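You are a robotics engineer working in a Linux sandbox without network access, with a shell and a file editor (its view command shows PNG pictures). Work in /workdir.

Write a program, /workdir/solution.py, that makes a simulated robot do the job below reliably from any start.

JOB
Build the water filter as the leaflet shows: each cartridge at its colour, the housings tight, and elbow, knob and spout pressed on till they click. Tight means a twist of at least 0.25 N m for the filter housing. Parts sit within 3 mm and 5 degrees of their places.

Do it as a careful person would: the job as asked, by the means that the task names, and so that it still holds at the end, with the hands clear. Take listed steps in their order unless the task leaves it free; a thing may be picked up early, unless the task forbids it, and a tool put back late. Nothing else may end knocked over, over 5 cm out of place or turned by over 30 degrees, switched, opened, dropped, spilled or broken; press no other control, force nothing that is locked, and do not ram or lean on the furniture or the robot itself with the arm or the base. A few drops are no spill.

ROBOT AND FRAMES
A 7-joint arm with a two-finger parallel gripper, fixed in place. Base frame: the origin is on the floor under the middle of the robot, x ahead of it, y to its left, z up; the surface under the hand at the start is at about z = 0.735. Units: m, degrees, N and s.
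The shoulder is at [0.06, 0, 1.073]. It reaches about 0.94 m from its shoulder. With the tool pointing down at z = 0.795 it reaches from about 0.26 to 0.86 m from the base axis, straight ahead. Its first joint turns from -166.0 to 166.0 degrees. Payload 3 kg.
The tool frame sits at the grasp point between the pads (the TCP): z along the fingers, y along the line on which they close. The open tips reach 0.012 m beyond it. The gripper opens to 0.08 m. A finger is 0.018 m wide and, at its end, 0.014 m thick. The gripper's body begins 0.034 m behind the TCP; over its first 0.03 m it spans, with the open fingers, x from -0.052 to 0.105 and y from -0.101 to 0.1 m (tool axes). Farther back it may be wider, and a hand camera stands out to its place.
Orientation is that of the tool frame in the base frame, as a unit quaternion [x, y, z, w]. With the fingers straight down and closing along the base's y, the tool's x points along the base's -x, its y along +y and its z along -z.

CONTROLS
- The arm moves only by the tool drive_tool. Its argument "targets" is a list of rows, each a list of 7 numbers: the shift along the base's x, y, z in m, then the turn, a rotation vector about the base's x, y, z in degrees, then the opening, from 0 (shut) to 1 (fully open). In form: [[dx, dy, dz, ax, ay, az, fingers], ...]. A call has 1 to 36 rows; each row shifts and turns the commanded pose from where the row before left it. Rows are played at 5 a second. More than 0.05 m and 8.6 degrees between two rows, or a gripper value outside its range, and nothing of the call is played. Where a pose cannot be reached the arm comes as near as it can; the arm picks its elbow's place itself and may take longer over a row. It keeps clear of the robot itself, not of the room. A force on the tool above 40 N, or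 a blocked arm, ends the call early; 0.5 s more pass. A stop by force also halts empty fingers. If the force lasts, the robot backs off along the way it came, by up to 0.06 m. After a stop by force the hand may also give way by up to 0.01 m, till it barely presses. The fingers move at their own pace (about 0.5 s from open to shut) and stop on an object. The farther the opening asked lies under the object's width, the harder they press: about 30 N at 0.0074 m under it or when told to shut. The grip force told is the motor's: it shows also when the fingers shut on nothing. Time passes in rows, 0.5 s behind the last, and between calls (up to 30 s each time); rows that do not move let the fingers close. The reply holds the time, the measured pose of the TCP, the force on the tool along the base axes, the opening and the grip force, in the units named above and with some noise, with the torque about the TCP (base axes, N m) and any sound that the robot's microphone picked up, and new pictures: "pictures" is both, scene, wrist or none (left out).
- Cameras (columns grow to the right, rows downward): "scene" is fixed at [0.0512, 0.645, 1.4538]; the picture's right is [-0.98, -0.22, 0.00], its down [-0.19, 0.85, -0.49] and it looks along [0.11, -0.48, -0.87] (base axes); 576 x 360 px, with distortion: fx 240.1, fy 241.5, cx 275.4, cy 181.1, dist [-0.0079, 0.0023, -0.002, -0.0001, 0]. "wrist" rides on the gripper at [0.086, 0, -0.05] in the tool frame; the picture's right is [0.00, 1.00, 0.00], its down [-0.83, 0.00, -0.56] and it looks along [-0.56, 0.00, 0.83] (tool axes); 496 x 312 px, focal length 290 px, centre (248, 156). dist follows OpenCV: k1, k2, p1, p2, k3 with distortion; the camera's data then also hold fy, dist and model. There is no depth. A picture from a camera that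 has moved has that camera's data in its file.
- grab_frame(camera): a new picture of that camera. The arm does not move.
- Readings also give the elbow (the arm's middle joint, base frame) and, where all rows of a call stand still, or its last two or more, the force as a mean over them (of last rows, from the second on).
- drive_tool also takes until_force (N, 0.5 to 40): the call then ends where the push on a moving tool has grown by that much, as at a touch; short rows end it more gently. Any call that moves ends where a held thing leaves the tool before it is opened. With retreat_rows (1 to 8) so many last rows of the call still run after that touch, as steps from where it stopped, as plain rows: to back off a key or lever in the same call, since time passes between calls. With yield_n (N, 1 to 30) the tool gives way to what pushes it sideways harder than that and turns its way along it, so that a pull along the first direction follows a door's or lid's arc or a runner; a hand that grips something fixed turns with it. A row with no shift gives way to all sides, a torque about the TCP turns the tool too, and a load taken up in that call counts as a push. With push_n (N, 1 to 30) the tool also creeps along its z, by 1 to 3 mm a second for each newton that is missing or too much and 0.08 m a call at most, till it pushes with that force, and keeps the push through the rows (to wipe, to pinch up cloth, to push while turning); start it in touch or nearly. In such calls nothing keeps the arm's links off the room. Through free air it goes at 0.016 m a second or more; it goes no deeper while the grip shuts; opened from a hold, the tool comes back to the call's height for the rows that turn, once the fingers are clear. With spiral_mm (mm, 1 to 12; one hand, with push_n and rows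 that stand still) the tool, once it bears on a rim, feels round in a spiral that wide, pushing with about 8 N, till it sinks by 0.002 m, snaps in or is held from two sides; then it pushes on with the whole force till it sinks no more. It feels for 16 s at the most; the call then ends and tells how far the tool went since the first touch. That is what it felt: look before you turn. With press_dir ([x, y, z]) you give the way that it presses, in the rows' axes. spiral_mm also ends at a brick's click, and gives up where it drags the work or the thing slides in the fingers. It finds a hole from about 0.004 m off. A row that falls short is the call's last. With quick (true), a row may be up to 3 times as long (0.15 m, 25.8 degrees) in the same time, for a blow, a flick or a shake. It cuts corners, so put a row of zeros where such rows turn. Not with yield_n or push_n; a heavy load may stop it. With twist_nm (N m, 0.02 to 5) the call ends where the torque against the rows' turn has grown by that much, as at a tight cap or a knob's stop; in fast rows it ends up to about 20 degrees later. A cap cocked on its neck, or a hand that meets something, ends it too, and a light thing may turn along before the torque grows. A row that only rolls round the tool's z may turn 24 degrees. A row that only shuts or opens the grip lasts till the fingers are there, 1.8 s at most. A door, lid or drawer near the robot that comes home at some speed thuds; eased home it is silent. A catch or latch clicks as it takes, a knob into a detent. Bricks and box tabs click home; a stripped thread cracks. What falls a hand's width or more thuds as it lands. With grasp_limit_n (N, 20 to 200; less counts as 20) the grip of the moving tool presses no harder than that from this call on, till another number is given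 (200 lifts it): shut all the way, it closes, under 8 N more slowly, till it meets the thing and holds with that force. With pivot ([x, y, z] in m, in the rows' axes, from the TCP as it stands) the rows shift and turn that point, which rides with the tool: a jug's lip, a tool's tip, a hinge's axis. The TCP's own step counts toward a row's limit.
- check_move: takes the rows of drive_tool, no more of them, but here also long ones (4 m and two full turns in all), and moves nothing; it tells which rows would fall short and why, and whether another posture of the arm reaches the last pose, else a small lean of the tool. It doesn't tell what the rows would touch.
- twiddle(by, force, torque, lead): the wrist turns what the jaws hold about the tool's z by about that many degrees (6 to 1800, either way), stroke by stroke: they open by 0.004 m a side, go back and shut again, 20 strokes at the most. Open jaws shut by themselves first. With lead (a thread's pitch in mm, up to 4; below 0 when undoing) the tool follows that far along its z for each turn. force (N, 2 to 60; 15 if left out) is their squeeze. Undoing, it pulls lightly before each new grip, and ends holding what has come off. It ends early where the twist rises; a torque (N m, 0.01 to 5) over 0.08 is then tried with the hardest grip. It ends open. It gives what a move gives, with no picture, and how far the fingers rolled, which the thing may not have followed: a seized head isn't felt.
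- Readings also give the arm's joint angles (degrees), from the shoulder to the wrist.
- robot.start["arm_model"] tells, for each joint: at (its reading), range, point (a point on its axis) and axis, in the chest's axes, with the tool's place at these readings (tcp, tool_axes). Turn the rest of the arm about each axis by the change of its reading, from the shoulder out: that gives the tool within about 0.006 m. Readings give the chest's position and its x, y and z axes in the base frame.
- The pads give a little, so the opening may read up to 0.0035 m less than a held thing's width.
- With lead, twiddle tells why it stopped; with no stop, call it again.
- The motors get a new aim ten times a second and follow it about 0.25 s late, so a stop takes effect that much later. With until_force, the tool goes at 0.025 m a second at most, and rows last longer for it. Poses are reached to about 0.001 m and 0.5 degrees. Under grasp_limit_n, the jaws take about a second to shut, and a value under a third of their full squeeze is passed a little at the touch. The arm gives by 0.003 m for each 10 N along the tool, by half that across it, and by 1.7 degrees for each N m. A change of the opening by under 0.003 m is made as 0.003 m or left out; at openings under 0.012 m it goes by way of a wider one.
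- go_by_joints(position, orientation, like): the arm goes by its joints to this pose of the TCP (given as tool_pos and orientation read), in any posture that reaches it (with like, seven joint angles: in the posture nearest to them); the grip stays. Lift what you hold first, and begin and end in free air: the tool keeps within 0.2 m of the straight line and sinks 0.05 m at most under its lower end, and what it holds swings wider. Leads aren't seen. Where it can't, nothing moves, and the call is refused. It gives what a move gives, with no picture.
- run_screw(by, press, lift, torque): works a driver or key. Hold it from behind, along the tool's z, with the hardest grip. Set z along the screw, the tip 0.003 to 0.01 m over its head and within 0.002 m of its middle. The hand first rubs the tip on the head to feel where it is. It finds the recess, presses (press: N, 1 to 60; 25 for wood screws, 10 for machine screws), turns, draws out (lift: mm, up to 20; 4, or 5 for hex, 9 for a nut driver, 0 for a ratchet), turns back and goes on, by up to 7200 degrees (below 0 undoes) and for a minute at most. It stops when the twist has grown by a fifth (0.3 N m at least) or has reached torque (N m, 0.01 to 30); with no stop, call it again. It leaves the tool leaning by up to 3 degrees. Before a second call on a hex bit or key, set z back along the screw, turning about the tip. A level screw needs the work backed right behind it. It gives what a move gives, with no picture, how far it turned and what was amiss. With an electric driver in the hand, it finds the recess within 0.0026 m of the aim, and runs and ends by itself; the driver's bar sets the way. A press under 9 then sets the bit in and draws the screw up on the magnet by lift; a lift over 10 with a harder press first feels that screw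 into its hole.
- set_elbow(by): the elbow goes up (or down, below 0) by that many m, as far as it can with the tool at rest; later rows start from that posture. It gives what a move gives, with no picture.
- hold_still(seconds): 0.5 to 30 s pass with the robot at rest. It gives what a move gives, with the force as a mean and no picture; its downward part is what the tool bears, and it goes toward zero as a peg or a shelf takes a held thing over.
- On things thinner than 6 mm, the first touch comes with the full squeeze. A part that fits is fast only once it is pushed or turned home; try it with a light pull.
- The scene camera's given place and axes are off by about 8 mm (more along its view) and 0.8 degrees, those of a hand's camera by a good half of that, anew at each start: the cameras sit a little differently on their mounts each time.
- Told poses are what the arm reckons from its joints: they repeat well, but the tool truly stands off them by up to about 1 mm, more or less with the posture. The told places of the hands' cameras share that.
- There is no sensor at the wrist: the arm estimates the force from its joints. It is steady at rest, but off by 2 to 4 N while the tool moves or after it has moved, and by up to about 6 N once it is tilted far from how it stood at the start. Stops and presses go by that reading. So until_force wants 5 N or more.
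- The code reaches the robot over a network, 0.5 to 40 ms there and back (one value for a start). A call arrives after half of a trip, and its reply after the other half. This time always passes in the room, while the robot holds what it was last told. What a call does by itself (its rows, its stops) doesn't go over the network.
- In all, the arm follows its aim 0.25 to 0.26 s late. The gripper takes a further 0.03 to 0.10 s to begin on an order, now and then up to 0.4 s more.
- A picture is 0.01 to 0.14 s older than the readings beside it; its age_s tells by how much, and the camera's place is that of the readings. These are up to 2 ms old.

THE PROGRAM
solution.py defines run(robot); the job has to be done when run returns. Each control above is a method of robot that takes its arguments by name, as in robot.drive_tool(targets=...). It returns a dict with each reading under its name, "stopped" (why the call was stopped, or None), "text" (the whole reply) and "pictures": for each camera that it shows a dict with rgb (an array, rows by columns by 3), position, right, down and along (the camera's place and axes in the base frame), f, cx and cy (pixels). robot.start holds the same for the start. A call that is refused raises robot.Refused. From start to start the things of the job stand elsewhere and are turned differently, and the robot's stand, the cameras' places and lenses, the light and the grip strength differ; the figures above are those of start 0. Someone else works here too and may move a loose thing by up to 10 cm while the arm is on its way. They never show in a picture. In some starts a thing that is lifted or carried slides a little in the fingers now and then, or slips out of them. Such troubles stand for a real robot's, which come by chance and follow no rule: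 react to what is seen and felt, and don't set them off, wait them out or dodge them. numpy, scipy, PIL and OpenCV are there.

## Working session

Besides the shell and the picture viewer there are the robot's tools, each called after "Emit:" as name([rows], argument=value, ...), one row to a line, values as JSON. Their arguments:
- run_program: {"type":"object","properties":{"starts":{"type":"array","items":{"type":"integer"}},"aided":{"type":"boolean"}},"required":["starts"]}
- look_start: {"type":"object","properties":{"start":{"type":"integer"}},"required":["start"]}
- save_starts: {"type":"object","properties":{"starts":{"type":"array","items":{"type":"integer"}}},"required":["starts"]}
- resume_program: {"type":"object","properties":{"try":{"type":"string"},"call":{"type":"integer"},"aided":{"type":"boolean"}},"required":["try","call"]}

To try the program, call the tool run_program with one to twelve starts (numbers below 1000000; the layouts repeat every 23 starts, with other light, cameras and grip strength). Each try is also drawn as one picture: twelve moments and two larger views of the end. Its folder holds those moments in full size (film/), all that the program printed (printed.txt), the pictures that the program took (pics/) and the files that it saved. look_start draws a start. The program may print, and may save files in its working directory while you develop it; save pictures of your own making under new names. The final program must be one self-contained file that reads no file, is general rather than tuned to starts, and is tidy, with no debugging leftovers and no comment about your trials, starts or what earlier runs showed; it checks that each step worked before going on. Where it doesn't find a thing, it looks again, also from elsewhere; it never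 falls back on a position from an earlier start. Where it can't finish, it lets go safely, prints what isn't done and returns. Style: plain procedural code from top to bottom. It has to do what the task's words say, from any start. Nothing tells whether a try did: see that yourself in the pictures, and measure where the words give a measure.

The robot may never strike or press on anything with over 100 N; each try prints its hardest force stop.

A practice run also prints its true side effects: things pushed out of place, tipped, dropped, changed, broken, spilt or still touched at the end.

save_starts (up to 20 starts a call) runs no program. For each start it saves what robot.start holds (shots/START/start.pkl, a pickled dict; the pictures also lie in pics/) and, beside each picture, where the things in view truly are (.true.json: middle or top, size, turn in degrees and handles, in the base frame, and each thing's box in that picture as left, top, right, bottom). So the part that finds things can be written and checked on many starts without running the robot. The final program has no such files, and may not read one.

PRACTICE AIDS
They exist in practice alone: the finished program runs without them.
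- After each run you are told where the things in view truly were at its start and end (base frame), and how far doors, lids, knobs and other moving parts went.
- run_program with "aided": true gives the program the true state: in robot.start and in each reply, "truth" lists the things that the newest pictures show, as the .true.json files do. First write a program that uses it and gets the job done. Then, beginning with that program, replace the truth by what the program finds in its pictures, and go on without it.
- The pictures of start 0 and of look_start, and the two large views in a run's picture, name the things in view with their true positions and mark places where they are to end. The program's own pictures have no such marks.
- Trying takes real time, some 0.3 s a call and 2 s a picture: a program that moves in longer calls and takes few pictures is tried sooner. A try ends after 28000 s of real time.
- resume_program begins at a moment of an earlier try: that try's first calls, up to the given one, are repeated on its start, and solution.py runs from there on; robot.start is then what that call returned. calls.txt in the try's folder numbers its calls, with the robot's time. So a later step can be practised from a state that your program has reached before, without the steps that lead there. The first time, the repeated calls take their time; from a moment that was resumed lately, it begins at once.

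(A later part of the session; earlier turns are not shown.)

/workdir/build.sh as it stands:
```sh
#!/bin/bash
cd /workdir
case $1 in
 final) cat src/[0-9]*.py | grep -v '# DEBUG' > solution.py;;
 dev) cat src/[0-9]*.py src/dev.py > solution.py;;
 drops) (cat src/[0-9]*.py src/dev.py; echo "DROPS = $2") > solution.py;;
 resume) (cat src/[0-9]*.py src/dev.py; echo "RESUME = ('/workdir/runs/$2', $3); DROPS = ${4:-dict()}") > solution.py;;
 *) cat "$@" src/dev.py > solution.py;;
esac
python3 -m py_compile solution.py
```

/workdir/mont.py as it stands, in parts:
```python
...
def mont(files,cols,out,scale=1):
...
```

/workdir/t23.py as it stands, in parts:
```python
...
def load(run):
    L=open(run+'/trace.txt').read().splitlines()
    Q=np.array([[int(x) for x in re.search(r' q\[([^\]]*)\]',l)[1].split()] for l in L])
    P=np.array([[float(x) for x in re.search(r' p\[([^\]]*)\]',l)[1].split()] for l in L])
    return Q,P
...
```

```bash
cd /workdir && cp -r src src_bak13 && ./build.sh final && python lint.py; awk 'length>120{print FILENAME": "FNR}' solution.py; wc -l solution.py; grep -n "DEBUG\|SPY\|_err" solution.py | head; cat src/65_looking.py
```

```text
unused top ['run']
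run unused set() undefined {'trouble'} shadows set()
[]
2058 solution.py

# ---------------------------------------------------------------------------- looking

GOOD_SCORE = 0.27
SURVEY_VIEWS = ((-330, -60, -45, 60, 400), (-330, -60, 45, 60, 400), (-100, -80, 90, 70, 380), (-60, -60, 0, 80, 350),
                (0, -40, -60, 55, 330), (100, -80, -75, 70, 380), (340, -80, -45, 60, 400), (340, -80, 45, 60, 400),
                (100, -60, 30, 45, 380))


def take_picture(job):
    pause(job, pictures='wrist')
    return read_picture(job['reply'])


def past_held(job, view):
    """A picture with the held part blanked out."""
    masks = [1 - silhouette(job, view, solid, 4) for solid in solids_of([job['held']] if job['held'] else [])]
    return dict(view, free=np.prod([view['free']] + masks, 0))


def viewpoints(target, distance):
    """Tool poses within easy reach that aim the camera at a target, with the yaw, pitch and distance of each."""
    yaw, pitch, scale = grid(np.arange(-90, 181, 15), np.arange(35, 91, 5), (0.85, 1, 1.15, 1.3))
    tools = turn(z=heading(target - SHOULDER) + yaw) @ turn(y=pitch - CAMERA_PITCH) @ DOWN
    cameras = tools @ CAMERA_MOUNT
    tools[:, :3, 3] = target - distance * scale[:, None] * cameras[:, :3, 2] - cameras[:, :3, 3]
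    easy = strain(tools) < 0.8
    return tools[easy], yaw[easy], pitch[easy], scale[easy]


def look_from_above(job, target, yaw, pitch, distance):
    """A list with one picture of a place, taken from well above everything; empty if the arm can't get there."""
    straighten_arm(job)
    tools, yaws, pitches, scales = viewpoints(target, distance)
    costs = np.abs(yaws - yaw) / 30 + np.abs(pitches - pitch) / 15 + 3 * np.abs(scales - 1)
    for tool in [tools[k] for k in np.argsort(costs) if tools[k, 2, 3] > 970][:2]:
        if travel(job, tool):
            return [past_held(job, take_picture(job))]
    return []


def observe(job, thing, distance, count, target=None):
    """Pictures of a thing, or of one place on it, from several sides on which nothing hides it."""
    straighten_arm(job)
    target = middle_of(thing) if target is None else target
    tools, _, pitches, scales = viewpoints(target, distance)
    if len(tools):
        free = clearance(tools, obstacles(job), hand_points(job)) > 30
        tools, pitches, scales = tools[free], pitches[free], scales[free]
    eyes = (tools @ CAMERA_MOUNT)[:, :3, 3]
    marks = target + np.array([(0, 0, 0), (12, 0, 5), (-12, 0, 5), (0, 12, 5), (0, -12, 5)])
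    rays = marks[:, None] + np.linspace(0.06, 0.8, 16)[:, None] * (eyes[:, None] - marks)[:, :, None]
    covered = (gaps(rays, obstacles(job, thing)).min(2) < 2).mean(1)
    costs = 5 * covered + np.abs(pitches - 50) / 40 + 2 * scales + strain(tools)
    views = []
    for _ in range(count + 2):
        if len(views) < count and len(tools):
            here = tool_pose(job)
            best = np.argmin(costs + np.abs(posture(tools)['roll'] - posture(here)['roll']) / 200)
            costs += 3 * ramp(angle_between(eyes - target, eyes[best] - target), 60, 0)
            if travel(job, tools[best]):
                views.append(past_held(job, take_picture(job)))
    return views


def first_of(job, kind):
    return next(thing for thing in job['things'] if thing['kind'] == kind)


def facing_away(pose):
    """A pose, turned round if need be so that its y leads away from the robot."""
    return pose @ turn(z=180) if carry(inverse(pose), SHOULDER)[1] > 0 else pose


def bare(base):
    """The base's slab alone; it is easier to find than with the things on it, but looks alike from both ends."""
    return dict(base, shape=base['shape'][:1])


def survey(job):
    """Finds the base, sets the camera's place on the hand right by it, and then finds everything else."""
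    slab = bare(new_thing('base'))
    for bearings in ((-40, 10, 60), (35, -15, -65)):
        targets = [carry(shift(SHOULDER[0]) @ turn(z=bearing), (680, 0, TABLE)) for bearing in bearings]
        views = [view for target in targets for view in look_from_above(job, target, 0, 60, 580)]
        if not views:
            continue
        measure_light(job, views)
        slab = search(job, views, slab, np.array([500, 100, 0]), 700)
        for x, y, *view in SURVEY_VIEWS:
            views += look_from_above(job, carry(facing_away(slab['pose']), (x, y, 0)), *view)
        measure_light(job, views)
        slab = search(job, views, slab, slab['pose'][:3, 3], 130)
        fingers = dict(views[0], rgb=np.median([view['rgb'] for view in views], 0).astype(np.float32))
        if fit(job, views, [slab], [10, 10, 5, 0.02, 0.02, 3], (12, 9, 7, 5, 3, 2, 1.5), fingers=fingers)[0] > 0.6:
            break
        job['mount'] = CAMERA_MOUNT
    else:
        return False
    base, ways = new_thing('base'), slab['pose'] @ turn(z=[0, 180])
    base['pose'] = ways[np.argmax(likeness(job, views, [view['free'] for view in views], base, ways, 4))]
    job.update(base=base, things=[base], survey=views)
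    board = search(job, views, new_thing('board'), base['pose'][:3, 3], 130)
    board['pose'] = facing_away(board['pose'])
    job['things'] += [board, new_thing('leaflet', board['pose'])]
    for kind in ('stand', 'rest', *['seal'] * 3, *['housing'] * 3, 'carbon', 'mineral', 'sediment', 'knob', 'elbow'):
        job['things'].append(search(job, views, new_thing(kind), base['pose'][:3, 3], 620))
    job['things'].append(search_spout(job, views, first_of(job, 'stand')))
    sharp = [thing for thing in job['things'] if thing['kind'] in ('seal', 'knob', *CARTRIDGES)
             and upright(thing) and thing['score'] > GOOD_SCORE]
    fit(job, views, [base] + sharp, [4, 4, 0.3, 0.01, 0.01, 3], (3, 2, 1.5), fingers=fingers)
    for thing in job['things']:
        if thing['kind'] in LENGTHS and thing['score'] < 0.2:
            locate(job, thing)
    return True


def rate(job, views, thing):
    """How well a thing, where it is thought to be, matches the pictures."""
    masks = [unexplained(job, view, things_but(job, thing, job['held'])) for view in views]
    edges = fit(job, views, [thing], [0.01] * 6, (1.5,))[0]
    return edges * likeness(job, views, masks, thing, thing['pose'][None], 5)[0]


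def try_pose(job, views, thing, pose, windows=(6, 4, 3, 2, 1.5)):
    """A copy of a thing, fitted to the pictures from a pose on, with its score."""
    trial = dict(thing, pose=pose)
    edges = refit(job, views, trial, windows)
    return dict(trial, score=rate(job, views, trial) + 0.15 * ramp(edges, 0.65, 0.8))


def hole_shown(job, views, face):
    """How plainly pictures show a dark hole in the middle of the face under a pose; below zero if they show none."""
    rings, total = carry(face, np.multiply.outer((1.5, 8), SPINS[::4, :3, 0])), 0.0
    for view in views:
        camera = camera_of(job, view)
        inner, outer = sample(view['rgb'], project(view, camera, rings)).mean((1, 2)) + 0.02
        facing = unit(face[:3, 3] - camera[:3, 3]) @ face[:3, 2]
        total += ramp(facing, 0.15, 0.5) * np.clip(np.log(outer / inner) - 0.15, -0.15, 0.3)
    return total


def right_way_round(job, views, knob):
    """A knob's pose, or the reverse one, whichever has the hole at its foot; its outline is the same in both."""
    reverse = knob['pose'] @ shift(z=17) @ turn(x=180)
    foot, top = [hole_shown(job, views, face) for face in (knob['pose'], reverse)]
    print('   hole', round(float(foot), 2), round(float(top), 2), knob['pose'][:3, 2])  # DEBUG
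    return reverse if top > foot else knob['pose']


def likeliest(job, views, thing, centre, radius, shunned=()):
    """A copy of a thing with the pose, within a radius or at its last place, that matches new pictures best."""
    if not views:
        return dict(thing, score=0.0)
    others = dict(job, things=things_but(job, thing))
    options = [search(others, views, bare(thing) if thing['kind'] == 'base' else thing, centre, radius, shunned)]
    if thing['kind'] == 'base':
        reverse = angle_between(options[0]['pose'][:3, 0], thing['pose'][:3, 0]) > 90
        options = [try_pose(others, views, thing, options[0]['pose'] @ turn(z=180 * reverse), (12, 9, 6, 4, 3, 2, 1.5))]
    if not shunned:
        options.append(try_pose(others, views, thing, thing['pose']))
    if thing['kind'] == 'spout':
        options.append(search_spout(others, views, first_of(job, 'stand')))
    best = max(options, key=lambda option: option['score'])
    print('   likeliest', thing['kind'], radius, [round(float(o['score']), 2) for o in options], 'at', middle_of(best).round(), 'moved', middle_of(best) - middle_of(thing))  # DEBUG
    return dict(best, pose=right_way_round(job, views, best)) if thing['kind'] == 'knob' else best


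def look_around(job, place, sweep):
    """Pictures from above: of the surroundings of a place in the first sweep, of the whole table in the later ones."""
    if sweep == 0:
        spots = [(np.r_[place[:2], BOARD], yaw, 65, 430) for yaw in (-60, 0, 60)]
    else:
        frame, side = facing_away(job['base']['pose']), (1, -1)[sweep % 2 == 0]
        spots = [(carry(frame, (x, y + 35 * side - 35, 0)), side * yaw, pitch, far + 60)
                 for x, y, yaw, pitch, far in SURVEY_VIEWS]
    return [view for spot in spots for view in look_from_above(job, *spot)]


def locate(job, thing):
    """Looks closely at a thing and tells whether it is found.

    Where it isn't, the search widens and each new guess gets a close look; in the end the best gets a second one.
    """
    kind, last, rejected = thing['kind'], middle_of(thing), []
    distance = {'housing': 270, 'spout': 300, 'base': 380, **dict.fromkeys(CARTRIDGES, 250)}.get(kind, 200)
    supports = [first_of(job, name) for held, name in (('seal', 'rest'), ('spout', 'stand')) if held == kind]
    for _ in range(8):
        before, sweep = middle_of(thing), len(rejected)
        views = observe(job, thing, distance, 3 + sweep // 2)
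        seen = likeliest(job, views, thing, before, 60)
        if seen['score'] > GOOD_SCORE * (0.55 if sweep == 4 else 0.6 if kind in ('spout', 'base') else 1):
            thing.update(pose=seen['pose'], score=seen['score'])
            for support in supports:
                refit(job, views, support)
            if np.linalg.norm(middle_of(thing) - before) < 45:
                return True
            continue
        rejected.append(seen)
        if sweep >= 3:
            thing['pose'] = max(rejected, key=lambda guess: guess['score'])['pose']
            if sweep == 4:
                break
            continue
        views = look_around(job, last, sweep)
        for support in supports:
            moved = likeliest(job, views, support, middle_of(support), 130)
            support['pose'] = moved['pose'] if moved['score'] > GOOD_SCORE else support['pose']
        centre, radius = ((last, 220), (last, 450), (middle_of(job['base']), 700))[sweep]
        shunned = [middle_of(guess) for guess in rejected if sweep]
        thing['pose'] = likeliest(job, views, thing, centre, radius, shunned)['pose']
    return False
```

Emit:
run_program(starts=[200,201,202,203,204,205,206,207,208,209,210,211])

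```text
start 200: the program ran to its end; ended at 1751 s after 731 calls; force stops 0; side effects: none; picture: runs/050_start200/film.png
truly, at the start (base frame, m): filter base middle [0.686, 0.46, 0.783], turned -45.0 degrees; housing seal middle [0.479, 0.476, 0.762], turned -45.0 degrees; sediment cartridge middle [0.929, 0.111, 0.751], turned 44.0 degrees; housing seal middle [0.541, 0.414, 0.762], turned -45.0 degrees; carbon cartridge middle [0.699, 0.128, 0.784], turned 31.0 degrees; housing seal middle [0.603, 0.351, 0.762], turned -45.0 degrees; mineral cartridge middle [0.808, 0.03, 0.784], turned 141.0 degrees; filter housing middle [0.523, 0.673, 0.774], turned 91.0 degrees; filter housing middle [0.456, 0.581, 0.808], turned -45.0 degrees; filter housing middle [0.34, 0.54, 0.773], turned -123.0 degrees; spout middle [0.876, 0.273, 0.845], turned -85.0 degrees; tap knob middle [0.7, 0.247, 0.756], turned -45.0 degrees; inlet elbow middle [0.693, 0.316, 0.76], turned 76.0 degrees; seal rest middle [0.541, 0.414, 0.753], turned -45.0 degrees
truly, at the end (base frame, m): filter base middle [0.686, 0.459, 0.783], turned -45.0 degrees; housing seal middle [0.75, 0.396, 0.784], turned -75.0 degrees; sediment cartridge middle [0.622, 0.524, 0.848], turned 58.0 degrees; housing seal middle [0.622, 0.523, 0.784], turned -51.0 degrees; carbon cartridge middle [0.686, 0.459, 0.848], turned 167.0 degrees; housing seal middle [0.685, 0.459, 0.784], turned -61.0 degrees; mineral cartridge middle [0.75, 0.396, 0.848], turned 93.0 degrees; filter housing middle [0.749, 0.396, 0.848], turned 82.0 degrees; filter housing middle [0.622, 0.523, 0.848], turned -59.0 degrees; filter housing middle [0.686, 0.459, 0.848], turned 61.0 degrees; spout middle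 [0.792, 0.343, 0.867], turned -45.0 degrees; tap knob middle [0.778, 0.329, 0.791], turned -100.0 degrees; inlet elbow middle [0.571, 0.575, 0.797], turned -45.0 degrees; seal rest middle [0.543, 0.412, 0.753], turned -45.0 degrees
Slipped out of the fingers: sediment
The water filter is built.

start 201: the program ran to its end; ended at 1541 s after 659 calls; force stops 0; side effects: none; picture: runs/050_start201/film.png
truly, at the start (base frame, m): filter base middle [0.615, 0.53, 0.783], turned -45.0 degrees; housing seal middle [0.408, 0.547, 0.762], turned -45.0 degrees; sediment cartridge middle [0.87, 0.209, 0.784], turned 143.0 degrees; housing seal middle [0.47, 0.484, 0.762], turned -45.0 degrees; carbon cartridge middle [0.727, 0.277, 0.796], turned -16.0 degrees; housing seal middle [0.532, 0.422, 0.762], turned -45.0 degrees; mineral cartridge middle [0.752, 0.113, 0.784], turned -13.0 degrees; filter housing middle [0.442, 0.786, 0.774], turned -120.0 degrees; filter housing middle [0.385, 0.651, 0.808], turned -45.0 degrees; filter housing middle [0.31, 0.596, 0.774], turned -134.0 degrees; spout middle [0.806, 0.343, 0.845], turned -85.0 degrees; tap knob middle [0.66, 0.326, 0.756], turned 72.0 degrees; inlet elbow middle [0.594, 0.361, 0.763], turned -135.0 degrees; seal rest middle [0.47, 0.484, 0.753], turned -45.0 degrees
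truly, at the end (base frame, m): filter base middle [0.615, 0.53, 0.783], turned -45.0 degrees; housing seal middle [0.679, 0.465, 0.784], turned -81.0 degrees; sediment cartridge middle [0.552, 0.594, 0.848], turned -126.0 degrees; housing seal middle [0.552, 0.593, 0.784], turned -40.0 degrees; carbon cartridge middle [0.615, 0.529, 0.848], turned -3.0 degrees; housing seal middle [0.615, 0.529, 0.784], turned -45.0 degrees; mineral cartridge middle [0.679, 0.466, 0.848], turned 18.0 degrees; filter housing middle [0.615, 0.53, 0.848], turned 75.0 degrees; filter housing middle [0.552, 0.593, 0.848], turned -66.0 degrees; filter housing middle [0.679, 0.466, 0.848], turned -119.0 degrees; spout middle [0.721, 0.413, 0.867], turned -45.0 degrees; tap knob middle [0.707, 0.399, 0.791], turned 71.0 degrees; inlet elbow middle [0.501, 0.645, 0.797], turned -46.0 degrees; seal rest middle [0.471, 0.485, 0.753], turned -45.0 degrees
The water filter is built.

start 202: the program ran to its end; ended at 4092 s after 1751 calls; force stops 0; side effects: filter housing2 on the floor; picture: runs/050_start202/film.png
truly, at the start (base frame, m): filter base middle [0.629, 0.465, 0.783], turned 121.0 degrees; housing seal middle [0.408, 0.476, 0.762], turned -45.0 degrees; sediment cartridge middle [0.784, 0.159, 0.796], turned 12.0 degrees; housing seal middle [0.47, 0.414, 0.762], turned -45.0 degrees; carbon cartridge middle [0.611, 0.141, 0.784], turned -61.0 degrees; housing seal middle [0.532, 0.351, 0.762], turned -45.0 degrees; mineral cartridge middle [0.716, 0.035, 0.784], turned 93.0 degrees; filter housing middle [0.3, 0.734, 0.762], turned -115.0 degrees; filter housing middle [0.385, 0.581, 0.808], turned -45.0 degrees; filter housing middle [0.297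, 0.539, 0.774], turned 15.0 degrees; spout middle [0.806, 0.273, 0.845], turned -85.0 degrees; tap knob middle [0.629, 0.247, 0.756], turned -45.0 degrees; inlet elbow middle [0.603, 0.301, 0.76], turned 50.0 degrees; seal rest middle [0.47, 0.414, 0.753], turned -45.0 degrees; walnut pastry board middle [0.587, 0.431, 0.741], turned -45.0 degrees
truly, at the end (base frame, m): filter base middle [0.629, 0.465, 0.783], turned 120.0 degrees; housing seal middle [0.584, 0.543, 0.784], turned -98.0 degrees; sediment cartridge middle [0.675, 0.387, 0.848], turned -1.0 degrees; housing seal middle [0.63, 0.466, 0.784], turned -59.0 degrees; carbon cartridge middle [0.629, 0.465, 0.848], turned -79.0 degrees; housing seal middle [0.675, 0.388, 0.784], turned -36.0 degrees; mineral cartridge middle [0.583, 0.543, 0.848], turned 135.0 degrees; filter housing middle [0.629, 0.465, 0.857], turned -127.0 degrees; filter housing middle [0.675, 0.388, 0.848], turned -82.0 degrees; spout middle [0.802, 0.274, 0.844], turned -88.0 degrees; tap knob middle [0.63, 0.248, 0.756], turned -45.0 degrees; inlet elbow middle [0.603, 0.301, 0.76], turned 50.0 degrees; seal rest middle [0.467, 0.415, 0.753], turned -45.0 degrees; walnut pastry board middle [0.587, 0.431, 0.741], turned -45.0 degrees
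Slipped out of the fingers: housing
Not done: housing, housing, elbow, knob, spout

start 203: the program ran to its end; ended at 1670 s after 709 calls; force stops 0; side effects: none; picture: runs/050_start203/film.png
truly, at the start (base frame, m): filter base middle [0.721, 0.424, 0.783], turned -45.0 degrees; housing seal middle [0.514, 0.44, 0.762], turned -45.0 degrees; sediment cartridge middle [0.955, 0.115, 0.784], turned 109.0 degrees; housing seal middle [0.576, 0.378, 0.762], turned -45.0 degrees; carbon cartridge middle [0.829, 0.177, 0.796], turned 115.0 degrees; housing seal middle [0.639, 0.316, 0.762], turned -45.0 degrees; mineral cartridge middle [0.815, -0.049, 0.752], turned -44.0 degrees; filter housing middle [0.451, 0.728, 0.768], turned 135.0 degrees; filter housing middle [0.52, 0.553, 0.774], turned 20.0 degrees; filter housing middle [0.382, 0.495, 0.774], turned -135.0 degrees; spout middle [0.912, 0.237, 0.845], turned -85.0 degrees; tap knob middle [0.735, 0.212, 0.756], turned -45.0 degrees; inlet elbow middle [0.701, 0.255, 0.763], turned -135.0 degrees; seal rest middle [0.576, 0.378, 0.753], turned -45.0 degrees
truly, at the end (base frame, m): filter base middle [0.722, 0.424, 0.783], turned -45.0 degrees; housing seal middle [0.786, 0.361, 0.784], turned -72.0 degrees; sediment cartridge middle [0.658, 0.488, 0.848], turned -47.0 degrees; housing seal middle [0.659, 0.488, 0.784], turned -46.0 degrees; carbon cartridge middle [0.721, 0.424, 0.848], turned 131.0 degrees; housing seal middle [0.722, 0.425, 0.784], turned -70.0 degrees; mineral cartridge middle [0.785, 0.36, 0.848], turned -120.0 degrees; filter housing middle [0.785, 0.361, 0.848], turned 159.0 degrees; filter housing middle [0.722, 0.424, 0.848], turned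 -153.0 degrees; filter housing middle [0.658, 0.488, 0.848], turned -99.0 degrees; spout middle [0.828, 0.308, 0.867], turned -45.0 degrees; tap knob middle [0.814, 0.294, 0.791], turned -83.0 degrees; inlet elbow middle [0.606, 0.539, 0.797], turned -46.0 degrees; seal rest middle [0.574, 0.381, 0.753], turned -45.0 degrees
The water filter is built.

start 204: the program ran to its end; ended at 1553 s after 656 calls; force stops 0; side effects: none; picture: runs/050_start204/film.png
truly, at the start (base frame, m): filter base middle [0.685, 0.373, 0.783], turned -46.0 degrees; housing seal middle [0.478, 0.392, 0.762], turned -46.0 degrees; sediment cartridge middle [0.944, 0.057, 0.784], turned 106.0 degrees; housing seal middle [0.539, 0.329, 0.762], turned -46.0 degrees; carbon cartridge middle [0.719, 0.053, 0.796], turned 66.0 degrees; housing seal middle [0.601, 0.266, 0.762], turned -46.0 degrees; mineral cartridge middle [0.804, 0.073, 0.796], turned -88.0 degrees; filter housing middle [0.465, 0.624, 0.773], turned 162.0 degrees; filter housing middle [0.501, 0.543, 0.774], turned -29.0 degrees; filter housing middle [0.347, 0.481, 0.774], turned 107.0 degrees; spout middle [0.874, 0.184, 0.845], turned -86.0 degrees; tap knob middle [0.708, 0.155, 0.756], turned -11.0 degrees; inlet elbow middle [0.676, 0.234, 0.76], turned 5.0 degrees; seal rest middle [0.539, 0.329, 0.753], turned -46.0 degrees; walnut pastry board middle [0.656, 0.345, 0.741], turned -46.0 degrees
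truly, at the end (base frame, m): filter base middle [0.684, 0.373, 0.783], turned -46.0 degrees; housing seal middle [0.747, 0.308, 0.784], turned -66.0 degrees; sediment cartridge middle [0.622, 0.437, 0.848], turned -157.0 degrees; housing seal middle [0.621, 0.438, 0.784], turned -55.0 degrees; carbon cartridge middle [0.684, 0.373, 0.848], turned 88.0 degrees; housing seal middle [0.684, 0.373, 0.784], turned -77.0 degrees; mineral cartridge middle [0.747, 0.308, 0.848], turned -86.0 degrees; filter housing middle [0.747, 0.308, 0.848], turned 21.0 degrees; filter housing middle [0.684, 0.373, 0.848], turned -136.0 degrees; filter housing middle [0.622, 0.437, 0.848], turned -66.0 degrees; spout middle [0.789, 0.256, 0.867], turned -46.0 degrees; tap knob middle [0.775, 0.242, 0.791], turned -30.0 degrees; inlet elbow middle [0.571, 0.489, 0.797], turned -46.0 degrees; seal rest middle [0.54, 0.328, 0.753], turned -46.0 degrees; walnut pastry board middle [0.656, 0.345, 0.741], turned -46.0 degrees
The water filter is built.

start 205: the program ran to its end; ended at 1591 s after 668 calls; force stops 0; side effects: none; picture: runs/050_start205/film.png
truly, at the start (base frame, m): filter base middle [0.651, 0.424, 0.783], turned -45.0 degrees; housing seal middle [0.443, 0.44, 0.762], turned -45.0 degrees; sediment cartridge middle [0.856, 0.075, 0.784], turned -84.0 degrees; housing seal middle [0.506, 0.378, 0.762], turned -45.0 degrees; carbon cartridge middle [0.693, 0.102, 0.796], turned -24.0 degrees; housing seal middle [0.568, 0.316, 0.762], turned -45.0 degrees; mineral cartridge middle [0.72, 0.025, 0.784], turned -138.0 degrees; filter housing middle [0.348, 0.68, 0.762], turned 32.0 degrees; filter housing middle [0.416, 0.582, 0.774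], turned 41.0 degrees; filter housing middle [0.289, 0.515, 0.773], turned -135.0 degrees; spout middle [0.841, 0.237, 0.845], turned -85.0 degrees; tap knob middle [0.665, 0.212, 0.756], turned -45.0 degrees; inlet elbow middle [0.63, 0.255, 0.763], turned -135.0 degrees; seal rest middle [0.506, 0.378, 0.753], turned -45.0 degrees; walnut pastry board middle [0.622, 0.396, 0.741], turned -45.0 degrees
truly, at the end (base frame, m): filter base middle [0.651, 0.425, 0.783], turned -45.0 degrees; housing seal middle [0.715, 0.362, 0.784], turned -73.0 degrees; sediment cartridge middle [0.587, 0.488, 0.848], turned 0.0 degrees; housing seal middle [0.588, 0.489, 0.784], turned -47.0 degrees; carbon cartridge middle [0.651, 0.425, 0.848], turned 8.0 degrees; housing seal middle [0.651, 0.425, 0.784], turned -46.0 degrees; mineral cartridge middle [0.714, 0.361, 0.848], turned -111.0 degrees; filter housing middle [0.714, 0.361, 0.848], turned -165.0 degrees; filter housing middle [0.587, 0.489, 0.848], turned -84.0 degrees; filter housing middle [0.651, 0.425, 0.848], turned -133.0 degrees; spout middle [0.756, 0.309, 0.867], turned -45.0 degrees; tap knob middle [0.742, 0.295, 0.791], turned -85.0 degrees; inlet elbow middle [0.536, 0.54, 0.797], turned -45.0 degrees; seal rest middle [0.505, 0.38, 0.753], turned -45.0 degrees; walnut pastry board middle [0.623, 0.396, 0.741], turned -45.0 degrees
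The water filter is built.

start 206: the program ran to its end; ended at 1760 s after 744 calls; force stops 0; side effects: none; picture: runs/050_start206/film.png
truly, at the start (base frame, m): filter base middle [0.617, 0.447, 0.783], turned -56.0 degrees; housing seal middle [0.408, 0.476, 0.762], turned -45.0 degrees; sediment cartridge middle [0.859, 0.082, 0.752], turned -142.0 degrees; housing seal middle [0.47, 0.414, 0.762], turned -45.0 degrees; carbon cartridge middle [0.628, 0.123, 0.784], turned -73.0 degrees; housing seal middle [0.533, 0.351, 0.762], turned -45.0 degrees; mineral cartridge middle [0.793, 0.063, 0.784], turned 18.0 degrees; filter housing middle [0.414, 0.696, 0.774], turned 13.0 degrees; filter housing middle [0.429, 0.6, 0.774], turned 53.0 degrees; filter housing middle [0.28, 0.527, 0.773], turned -135.0 degrees; spout middle [0.806, 0.272, 0.845], turned -85.0 degrees; tap knob middle [0.644, 0.226, 0.756], turned -53.0 degrees; inlet elbow middle [0.594, 0.29, 0.763], turned -135.0 degrees
truly, at the end (base frame, m): filter base middle [0.618, 0.448, 0.783], turned -56.0 degrees; housing seal middle [0.668, 0.372, 0.784], turned -77.0 degrees; sediment cartridge middle [0.568, 0.523, 0.848], turned -102.0 degrees; housing seal middle [0.568, 0.522, 0.784], turned -40.0 degrees; carbon cartridge middle [0.618, 0.448, 0.848], turned -43.0 degrees; housing seal middle [0.618, 0.447, 0.784], turned -41.0 degrees; mineral cartridge middle [0.668, 0.373, 0.848], turned 48.0 degrees; filter housing middle [0.667, 0.373, 0.848], turned 95.0 degrees; filter housing middle [0.618, 0.448, 0.848], turned 34.0 degrees; filter housing middle [0.568, 0.523, 0.848], turned 4.0 degrees; spout middle [0.698, 0.313, 0.867], turned -57.0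 degrees; tap knob middle [0.682, 0.302, 0.791], turned -114.0 degrees; inlet elbow middle [0.528, 0.584, 0.797], turned -57.0 degrees
Slipped out of the fingers: seal
The water filter is built.

start 207: the program ran to its end; ended at 1548 s after 659 calls; force stops 0; side effects: none; picture: runs/050_start207/film.png
truly, at the start (base frame, m): filter base middle [0.651, 0.495, 0.783], turned -45.0 degrees; housing seal middle [0.443, 0.511, 0.762], turned -45.0 degrees; sediment cartridge middle [0.898, 0.206, 0.784], turned -105.0 degrees; housing seal middle [0.506, 0.449, 0.762], turned -45.0 degrees; carbon cartridge middle [0.741, 0.23, 0.796], turned 53.0 degrees; housing seal middle [0.568, 0.387, 0.762], turned -45.0 degrees; mineral cartridge middle [0.697, 0.049, 0.751], turned 136.0 degrees; filter housing middle [0.479, 0.777, 0.774], turned 58.0 degrees; filter housing middle [0.421, 0.616, 0.808], turned -45.0 degrees; filter housing middle [0.344, 0.657, 0.774], turned -146.0 degrees; spout middle [0.841, 0.308, 0.845], turned -85.0 degrees; tap knob middle [0.694, 0.3, 0.756], turned 148.0 degrees; inlet elbow middle [0.63, 0.326, 0.763], turned -135.0 degrees
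truly, at the end (base frame, m): filter base middle [0.651, 0.494, 0.783], turned -45.0 degrees; housing seal middle [0.715, 0.43, 0.784], turned -74.0 degrees; sediment cartridge middle [0.587, 0.558, 0.848], turned -44.0 degrees; housing seal middle [0.587, 0.558, 0.784], turned -41.0 degrees; carbon cartridge middle [0.651, 0.494, 0.848], turned 75.0 degrees; housing seal middle [0.652, 0.494, 0.784], turned -41.0 degrees; mineral cartridge middle [0.715, 0.43, 0.848], turned -52.0 degrees; filter housing middle [0.715, 0.431, 0.848], turned 70.0 degrees; filter housing middle [0.587, 0.558, 0.848], turned -68.0 degrees; filter housing middle [0.651, 0.494, 0.848], turned 62.0 degrees; spout middle [0.757, 0.378, 0.867], turned -45.0 degrees; tap knob middle [0.743, 0.364, 0.791], turned 142.0 degrees; inlet elbow middle [0.536, 0.609, 0.797], turned -45.0 degrees
The water filter is built.

start 208: the program ran to its end; ended at 1633 s after 711 calls; force stops 0; side effects: none; picture: runs/050_start208/film.png
truly, at the start (base frame, m): filter base middle [0.65, 0.488, 0.783], turned -46.0 degrees; housing seal middle [0.443, 0.506, 0.762], turned -46.0 degrees; sediment cartridge middle [0.88, 0.15, 0.784], turned 24.0 degrees; housing seal middle [0.505, 0.444, 0.762], turned -46.0 degrees; carbon cartridge middle [0.714, 0.206, 0.796], turned -151.0 degrees; housing seal middle [0.566, 0.381, 0.762], turned -46.0 degrees; mineral cartridge middle [0.744, 0.155, 0.796], turned 4.0 degrees; filter housing middle [0.506, 0.749, 0.774], turned -124.0 degrees; filter housing middle [0.477, 0.65, 0.774], turned 25.0 degrees; filter housing middle [0.319, 0.612, 0.808], turned -46.0 degrees; spout middle [0.839, 0.299, 0.845], turned -86.0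 degrees; tap knob middle [0.691, 0.287, 0.756], turned 172.0 degrees; inlet elbow middle [0.641, 0.322, 0.76], turned 135.0 degrees; seal rest middle [0.505, 0.444, 0.753], turned -46.0 degrees; walnut pastry board middle [0.622, 0.46, 0.741], turned -46.0 degrees
truly, at the end (base frame, m): filter base middle [0.65, 0.488, 0.783], turned -45.0 degrees; housing seal middle [0.714, 0.424, 0.784], turned -39.0 degrees; sediment cartridge middle [0.587, 0.552, 0.848], turned 106.0 degrees; housing seal middle [0.587, 0.552, 0.784], turned -46.0 degrees; carbon cartridge middle [0.65, 0.488, 0.848], turned -133.0 degrees; housing seal middle [0.651, 0.488, 0.784], turned -28.0 degrees; mineral cartridge middle [0.713, 0.424, 0.848], turned 38.0 degrees; filter housing middle [0.713, 0.424, 0.848], turned 74.0 degrees; filter housing middle [0.65, 0.488, 0.848], turned 59.0 degrees; filter housing middle [0.587, 0.552, 0.848], turned -77.0 degrees; spout middle [0.755, 0.371, 0.867], turned -46.0 degrees; tap knob middle [0.741, 0.357, 0.791], turned 169.0 degrees; inlet elbow middle [0.536, 0.603, 0.797], turned -46.0 degrees; seal rest middle [0.506, 0.442, 0.753], turned -45.0 degrees; walnut pastry board middle [0.622, 0.46, 0.741], turned -46.0 degrees
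The water filter is built.

start 209: the program ran to its end; ended at 1526 s after 638 calls; force stops 0; side effects: none; picture: runs/050_start209/film.png
truly, at the start (base frame, m): filter base middle [0.651, 0.495, 0.783], turned -45.0 degrees; housing seal middle [0.443, 0.511, 0.762], turned -45.0 degrees; sediment cartridge middle [0.843, 0.134, 0.784], turned -116.0 degrees; housing seal middle [0.506, 0.449, 0.762], turned -45.0 degrees; carbon cartridge middle [0.73, 0.205, 0.796], turned -114.0 degrees; housing seal middle [0.568, 0.387, 0.762], turned -45.0 degrees; mineral cartridge middle [0.68, 0.109, 0.784], turned -41.0 degrees; filter housing middle [0.366, 0.785, 0.768], turned 135.0 degrees; filter housing middle [0.421, 0.616, 0.808], turned -45.0 degrees; filter housing middle [0.321, 0.566, 0.774], turned -28.0 degrees; spout middle [0.841, 0.308, 0.845], turned -85.0 degrees; tap knob middle [0.665, 0.283, 0.756], turned -45.0 degrees; inlet elbow middle [0.63, 0.326, 0.763], turned -135.0 degrees; seal rest middle [0.506, 0.449, 0.753], turned -45.0 degrees; walnut pastry board middle [0.622, 0.467, 0.741], turned -45.0 degrees
truly, at the end (base frame, m): filter base middle [0.651, 0.494, 0.783], turned -45.0 degrees; housing seal middle [0.715, 0.431, 0.784], turned -67.0 degrees; sediment cartridge middle [0.588, 0.558, 0.848], turned -89.0 degrees; housing seal middle [0.589, 0.558, 0.784], turned -46.0 degrees; carbon cartridge middle [0.652, 0.494, 0.848], turned -91.0 degrees; housing seal middle [0.652, 0.494, 0.784], turned -45.0 degrees; mineral cartridge middle [0.715, 0.43, 0.848], turned 103.0 degrees; filter housing middle [0.715, 0.43, 0.848], turned 76.0 degrees; filter housing middle [0.588, 0.558, 0.848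], turned -69.0 degrees; filter housing middle [0.651, 0.494, 0.848], turned 68.0 degrees; spout middle [0.757, 0.378, 0.867], turned -45.0 degrees; tap knob middle [0.743, 0.364, 0.791], turned -56.0 degrees; inlet elbow middle [0.536, 0.609, 0.797], turned -45.0 degrees; seal rest middle [0.511, 0.446, 0.753], turned -45.0 degrees; walnut pastry board middle [0.623, 0.467, 0.741], turned -45.0 degrees
The water filter is built.

start 210: the program ran to its end; ended at 1655 s after 694 calls; force stops 0; side effects: none; picture: runs/050_start210/film.png
truly, at the start (base frame, m): filter base middle [0.701, -0.117, 0.783], turned -91.0 degrees; housing seal middle [0.57, 0.044, 0.762], turned -91.0 degrees; sediment cartridge middle [0.634, -0.526, 0.784], turned 36.0 degrees; housing seal middle [0.568, -0.044, 0.762], turned -91.0 degrees; carbon cartridge middle [0.544, -0.366, 0.796], turned 71.0 degrees; housing seal middle [0.566, -0.132, 0.762], turned -91.0 degrees; mineral cartridge middle [0.535, -0.417, 0.796], turned 94.0 degrees; filter housing middle [0.782, 0.199, 0.774], turned 145.0 degrees; filter housing middle [0.698, 0.153, 0.774], turned 169.0 degrees; filter housing middle [0.548, 0.18, 0.774], turned -53.0 degrees; spout middle [0.698, -0.384, 0.845], turned -131.0 degrees; tap knob middle [0.587, -0.269, 0.756], turned 5.0 degrees; inlet elbow middle [0.564, -0.219, 0.763], turned 179.0 degrees; seal rest middle [0.568, -0.044, 0.753], turned -91.0 degrees
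truly, at the end (base frame, m): filter base middle [0.701, -0.117, 0.783], turned -92.0 degrees; housing seal middle [0.698, -0.208, 0.784], turned -136.0 degrees; sediment cartridge middle [0.704, -0.028, 0.848], turned 76.0 degrees; housing seal middle [0.703, -0.028, 0.784], turned -100.0 degrees; carbon cartridge middle [0.701, -0.117, 0.848], turned 101.0 degrees; housing seal middle [0.701, -0.118, 0.784], turned -110.0 degrees; mineral cartridge middle [0.699, -0.208, 0.848], turned 127.0 degrees; filter housing middle [0.704, -0.027, 0.848], turned -100.0 degrees; filter housing middle [0.699, -0.207, 0.848], turned -128.0 degrees; filter housing middle [0.701, -0.117, 0.848], turned -114.0 degrees; spout middle [0.69, -0.274, 0.867], turned -92.0 degrees; tap knob middle [0.67, -0.274, 0.791], turned -52.0 degrees; inlet elbow middle [0.706, 0.045, 0.797], turned -92.0 degrees; seal rest middle [0.568, -0.046, 0.753], turned -91.0 degrees
The water filter is built.

start 211: the program ran to its end; ended at 1577 s after 668 calls; force stops 0; side effects: none; picture: runs/050_start211/film.png
truly, at the start (base frame, m): filter base middle [0.686, 0.389, 0.783], turned -45.0 degrees; housing seal middle [0.479, 0.405, 0.762], turned -45.0 degrees; sediment cartridge middle [0.924, 0.078, 0.784], turned -165.0 degrees; housing seal middle [0.541, 0.343, 0.762], turned -45.0 degrees; carbon cartridge middle [0.76, 0.124, 0.796], turned 52.0 degrees; housing seal middle [0.603, 0.281, 0.762], turned -45.0 degrees; mineral cartridge middle [0.848, 0.046, 0.796], turned -167.0 degrees; filter housing middle [0.503, 0.658, 0.774], turned 14.0 degrees; filter housing middle [0.436, 0.487, 0.774], turned 150.0 degrees; filter housing middle [0.321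, 0.515, 0.773], turned -132.0 degrees; spout middle [0.876, 0.202, 0.845], turned -85.0 degrees; tap knob middle [0.7, 0.177, 0.756], turned -45.0 degrees; inlet elbow middle [0.665, 0.22, 0.763], turned -135.0 degrees
truly, at the end (base frame, m): filter base middle [0.686, 0.388, 0.783], turned -45.0 degrees; housing seal middle [0.749, 0.324, 0.784], turned -129.0 degrees; sediment cartridge middle [0.623, 0.452, 0.848], turned -96.0 degrees; housing seal middle [0.622, 0.451, 0.784], turned -46.0 degrees; carbon cartridge middle [0.686, 0.389, 0.848], turned 73.0 degrees; housing seal middle [0.686, 0.388, 0.784], turned -76.0 degrees; mineral cartridge middle [0.75, 0.325, 0.848], turned -160.0 degrees; filter housing middle [0.749, 0.324, 0.848], turned 39.0 degrees; filter housing middle [0.622, 0.452, 0.848], turned -97.0 degrees; filter housing middle [0.686, 0.388, 0.848], turned 14.0 degrees; spout middle [0.792, 0.272, 0.867], turned -45.0 degrees; tap knob middle [0.778, 0.258, 0.791], turned -47.0 degrees; inlet elbow middle [0.571, 0.503, 0.797], turned -45.0 degrees
The water filter is built.
```

```bash
cd /workdir && cp solution.py final_v2.py && ls runs/050_start202 && ls runs/050_start202/pics | wc -l && head -c 1500 runs/050_start202/calls.txt && grep -n -i "left the tool\|thud\|heard" runs/050_start202/calls.txt | head
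```

```text
calls.txt
film
film.png
pics
printed.txt
solution.py
1562
1 5.5 s drive_tool
2 6.3 s drive_tool
3 9.2 s drive_tool
4 9.9 s drive_tool
5 12.9 s drive_tool
6 13.6 s drive_tool
7 16.9 s drive_tool
8 17.6 s drive_tool
9 21.6 s drive_tool
10 22.3 s drive_tool
11 24.2 s drive_tool
12 25.0 s drive_tool
13 29.2 s drive_tool
14 29.9 s drive_tool
15 33.3 s drive_tool
16 34.0 s drive_tool
17 35.9 s drive_tool
18 36.7 s drive_tool
19 38.6 s drive_tool
20 39.3 s drive_tool
21 43.3 s drive_tool
22 44.0 s drive_tool
23 46.1 s drive_tool
24 46.9 s drive_tool
25 79.8 s drive_tool
26 80.5 s drive_tool
27 85.9 s drive_tool
28 86.6 s drive_tool
29 94.5 s drive_tool
30 95.6 s drive_tool
31 96.3 s drive_tool
32 102.5 s drive_tool
33 108.2 s drive_tool
34 109.0 s drive_tool
35 110.7 s drive_tool
36 111.7 s drive_tool
37 112.6 s drive_tool
38 114.4 s drive_tool
39 116.8 s drive_tool
40 117.5 s drive_tool
41 118.7 s drive_tool
42 119.4 s drive_tool
43 120.3 s drive_tool
44 121.4 s drive_tool
45 124.0 s drive_tool
46 125.0 s drive_tool
47 126.1 s drive_tool
48 128.7 s drive_tool
49 129.4 s drive_tool
50 134.4 s drive_tool
51 135.2 s drive_tool
52 139.1 s drive_tool
53 139.8 s drive_tool
54 144.4 s drive_tool
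55 148.4 s drive_tool
56 149.1 s drive_tool
57 151.9 s drive_tool
58 152.8 s drive_tool
59 153.7 s drive_tool
60 154.6 s drive_tool
61 156.9 s drive_tool
62 158.4 s drive_tool
63 159.1 s drive_tool
64 160.0 s drive_tool
65 161.5 s drive_tool
66 162.2 s drive_tool
67 163.0 s drive_tool
68 163.8 s drive_tool
69 164.9 s drive_tool
70 165.6 s drive_tool
71 1
```

View /workdir/runs/050_start202/film.png

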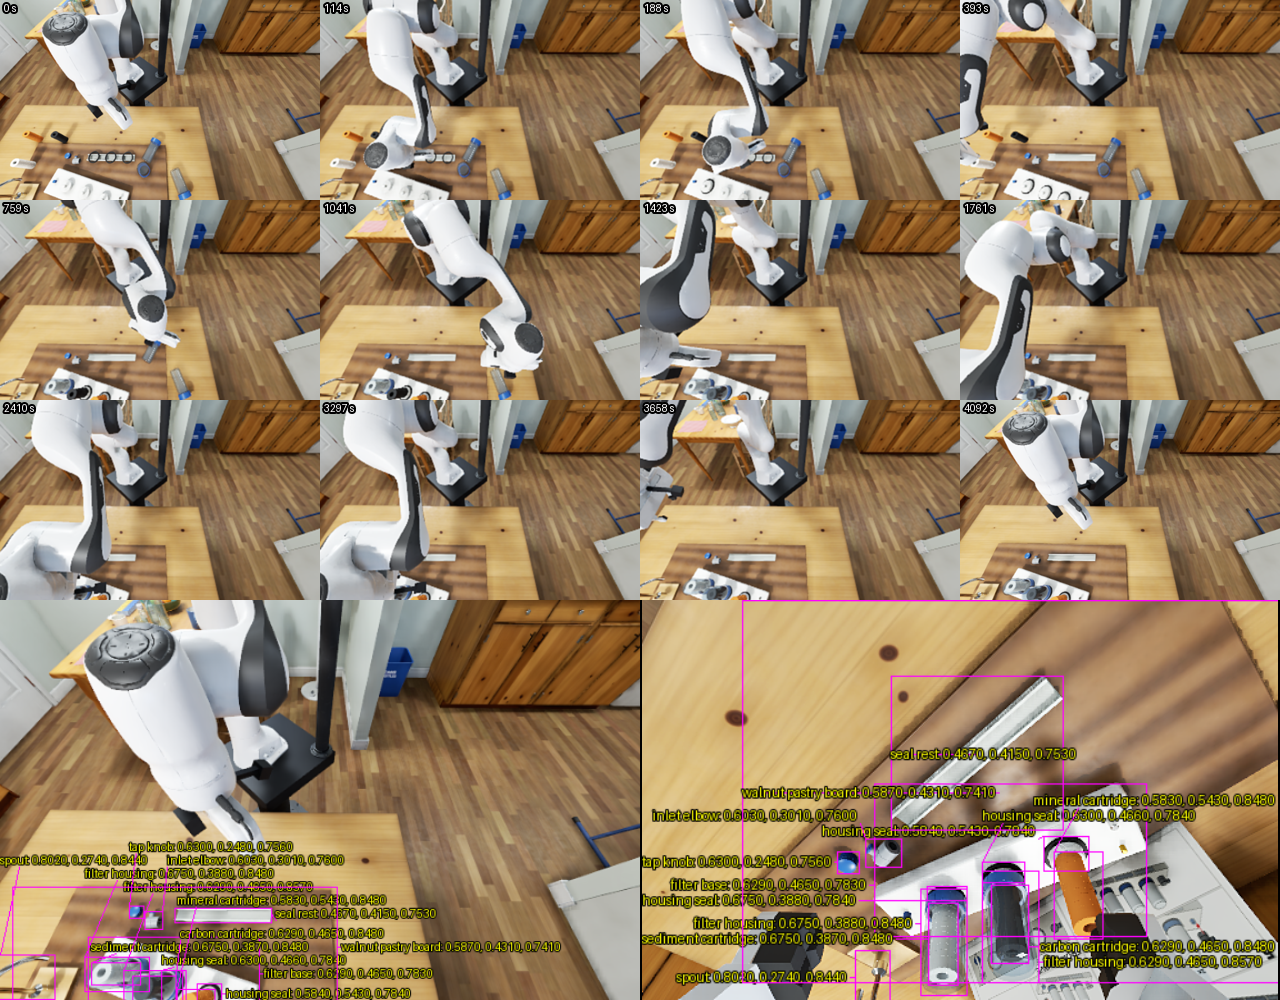

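```bash
cd /workdir && ls runs/050_start202/pics | head -6; cat runs/050_start202/pics/100_wrist.json; cat > t50.py <<'EOF'
import sys,json,glob,numpy as np
run=sys.argv[1]; a,b=map(int,sys.argv[2:4])
for k in range(a,b):
    try: d=json.load(open(f'runs/{run}/pics/{k:03d}_wrist.json'))
    except Exception: continue
    print(k,np.round(np.array(d['position'])*1000).astype(int),np.round(d['along'],2),end=' | ')
EOF
cat mont.py
```

```text
000_scene.json
000_scene.png
000_wrist.json
000_wrist.png
003_wrist.json
003_wrist.png
import sys,cv2,numpy as np
def mont(files,cols,out,scale=1):
    ims=[cv2.imread(f) if isinstance(f,str) else f for f in files]
    h=max(i.shape[0] for i in ims); w=max(i.shape[1] for i in ims)
    rows=(len(ims)+cols-1)//cols
    M=np.zeros((rows*h,cols*w,3),np.uint8)
    for k,i in enumerate(ims):
        M[k//cols*h:k//cols*h+i.shape[0],k%cols*w:k%cols*w+i.shape[1]]=i
    if scale!=1: M=cv2.resize(M,None,fx=scale,fy=scale,interpolation=cv2.INTER_CUBIC if scale>1 else cv2.INTER_AREA)
    cv2.imwrite(out,M)
if __name__=='__main__':
    mont(sys.argv[4:],int(sys.argv[1]),sys.argv[3],float(sys.argv[2]))cat: runs/050_start202/pics/100_wrist.json: No such file or directory
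```

```bash
cd /workdir && cat > seeu.py <<'EOF'
# seeu.py RUN t0 t1 cols scale [step] : wrist pictures of an unaided run between two robot times
import sys,glob,re,cv2,json,numpy as np
from mont import mont
run='runs/'+sys.argv[1]; t0,t1=map(float,sys.argv[2:4]); step=int(sys.argv[6]) if len(sys.argv)>6 else 1
T={int(l.split()[0]):float(l.split()[1]) for l in open(run+'/calls.txt')}
fs=sorted((int(re.findall(r'(\d+)_wrist',f)[0]),f) for f in glob.glob(run+'/pics/*_wrist.png'))
ims=[]
for k,f in fs:
    if k-1 in T and t0<=T[k-1]<=t1:
        im=cv2.imread(f); cv2.putText(im,f"{k} {T[k-1]:.0f}s",(5,28),0,1,(0,0,255),2); ims.append(im)
print(len(fs),fs[-1][0],len(T),len(ims))
mont(ims[::step],int(sys.argv[4]),'v/a.png',float(sys.argv[5]))
EOF
python seeu.py 050_start202 690 1250 7 0.45
```

```text
780 1825 1751 73
```

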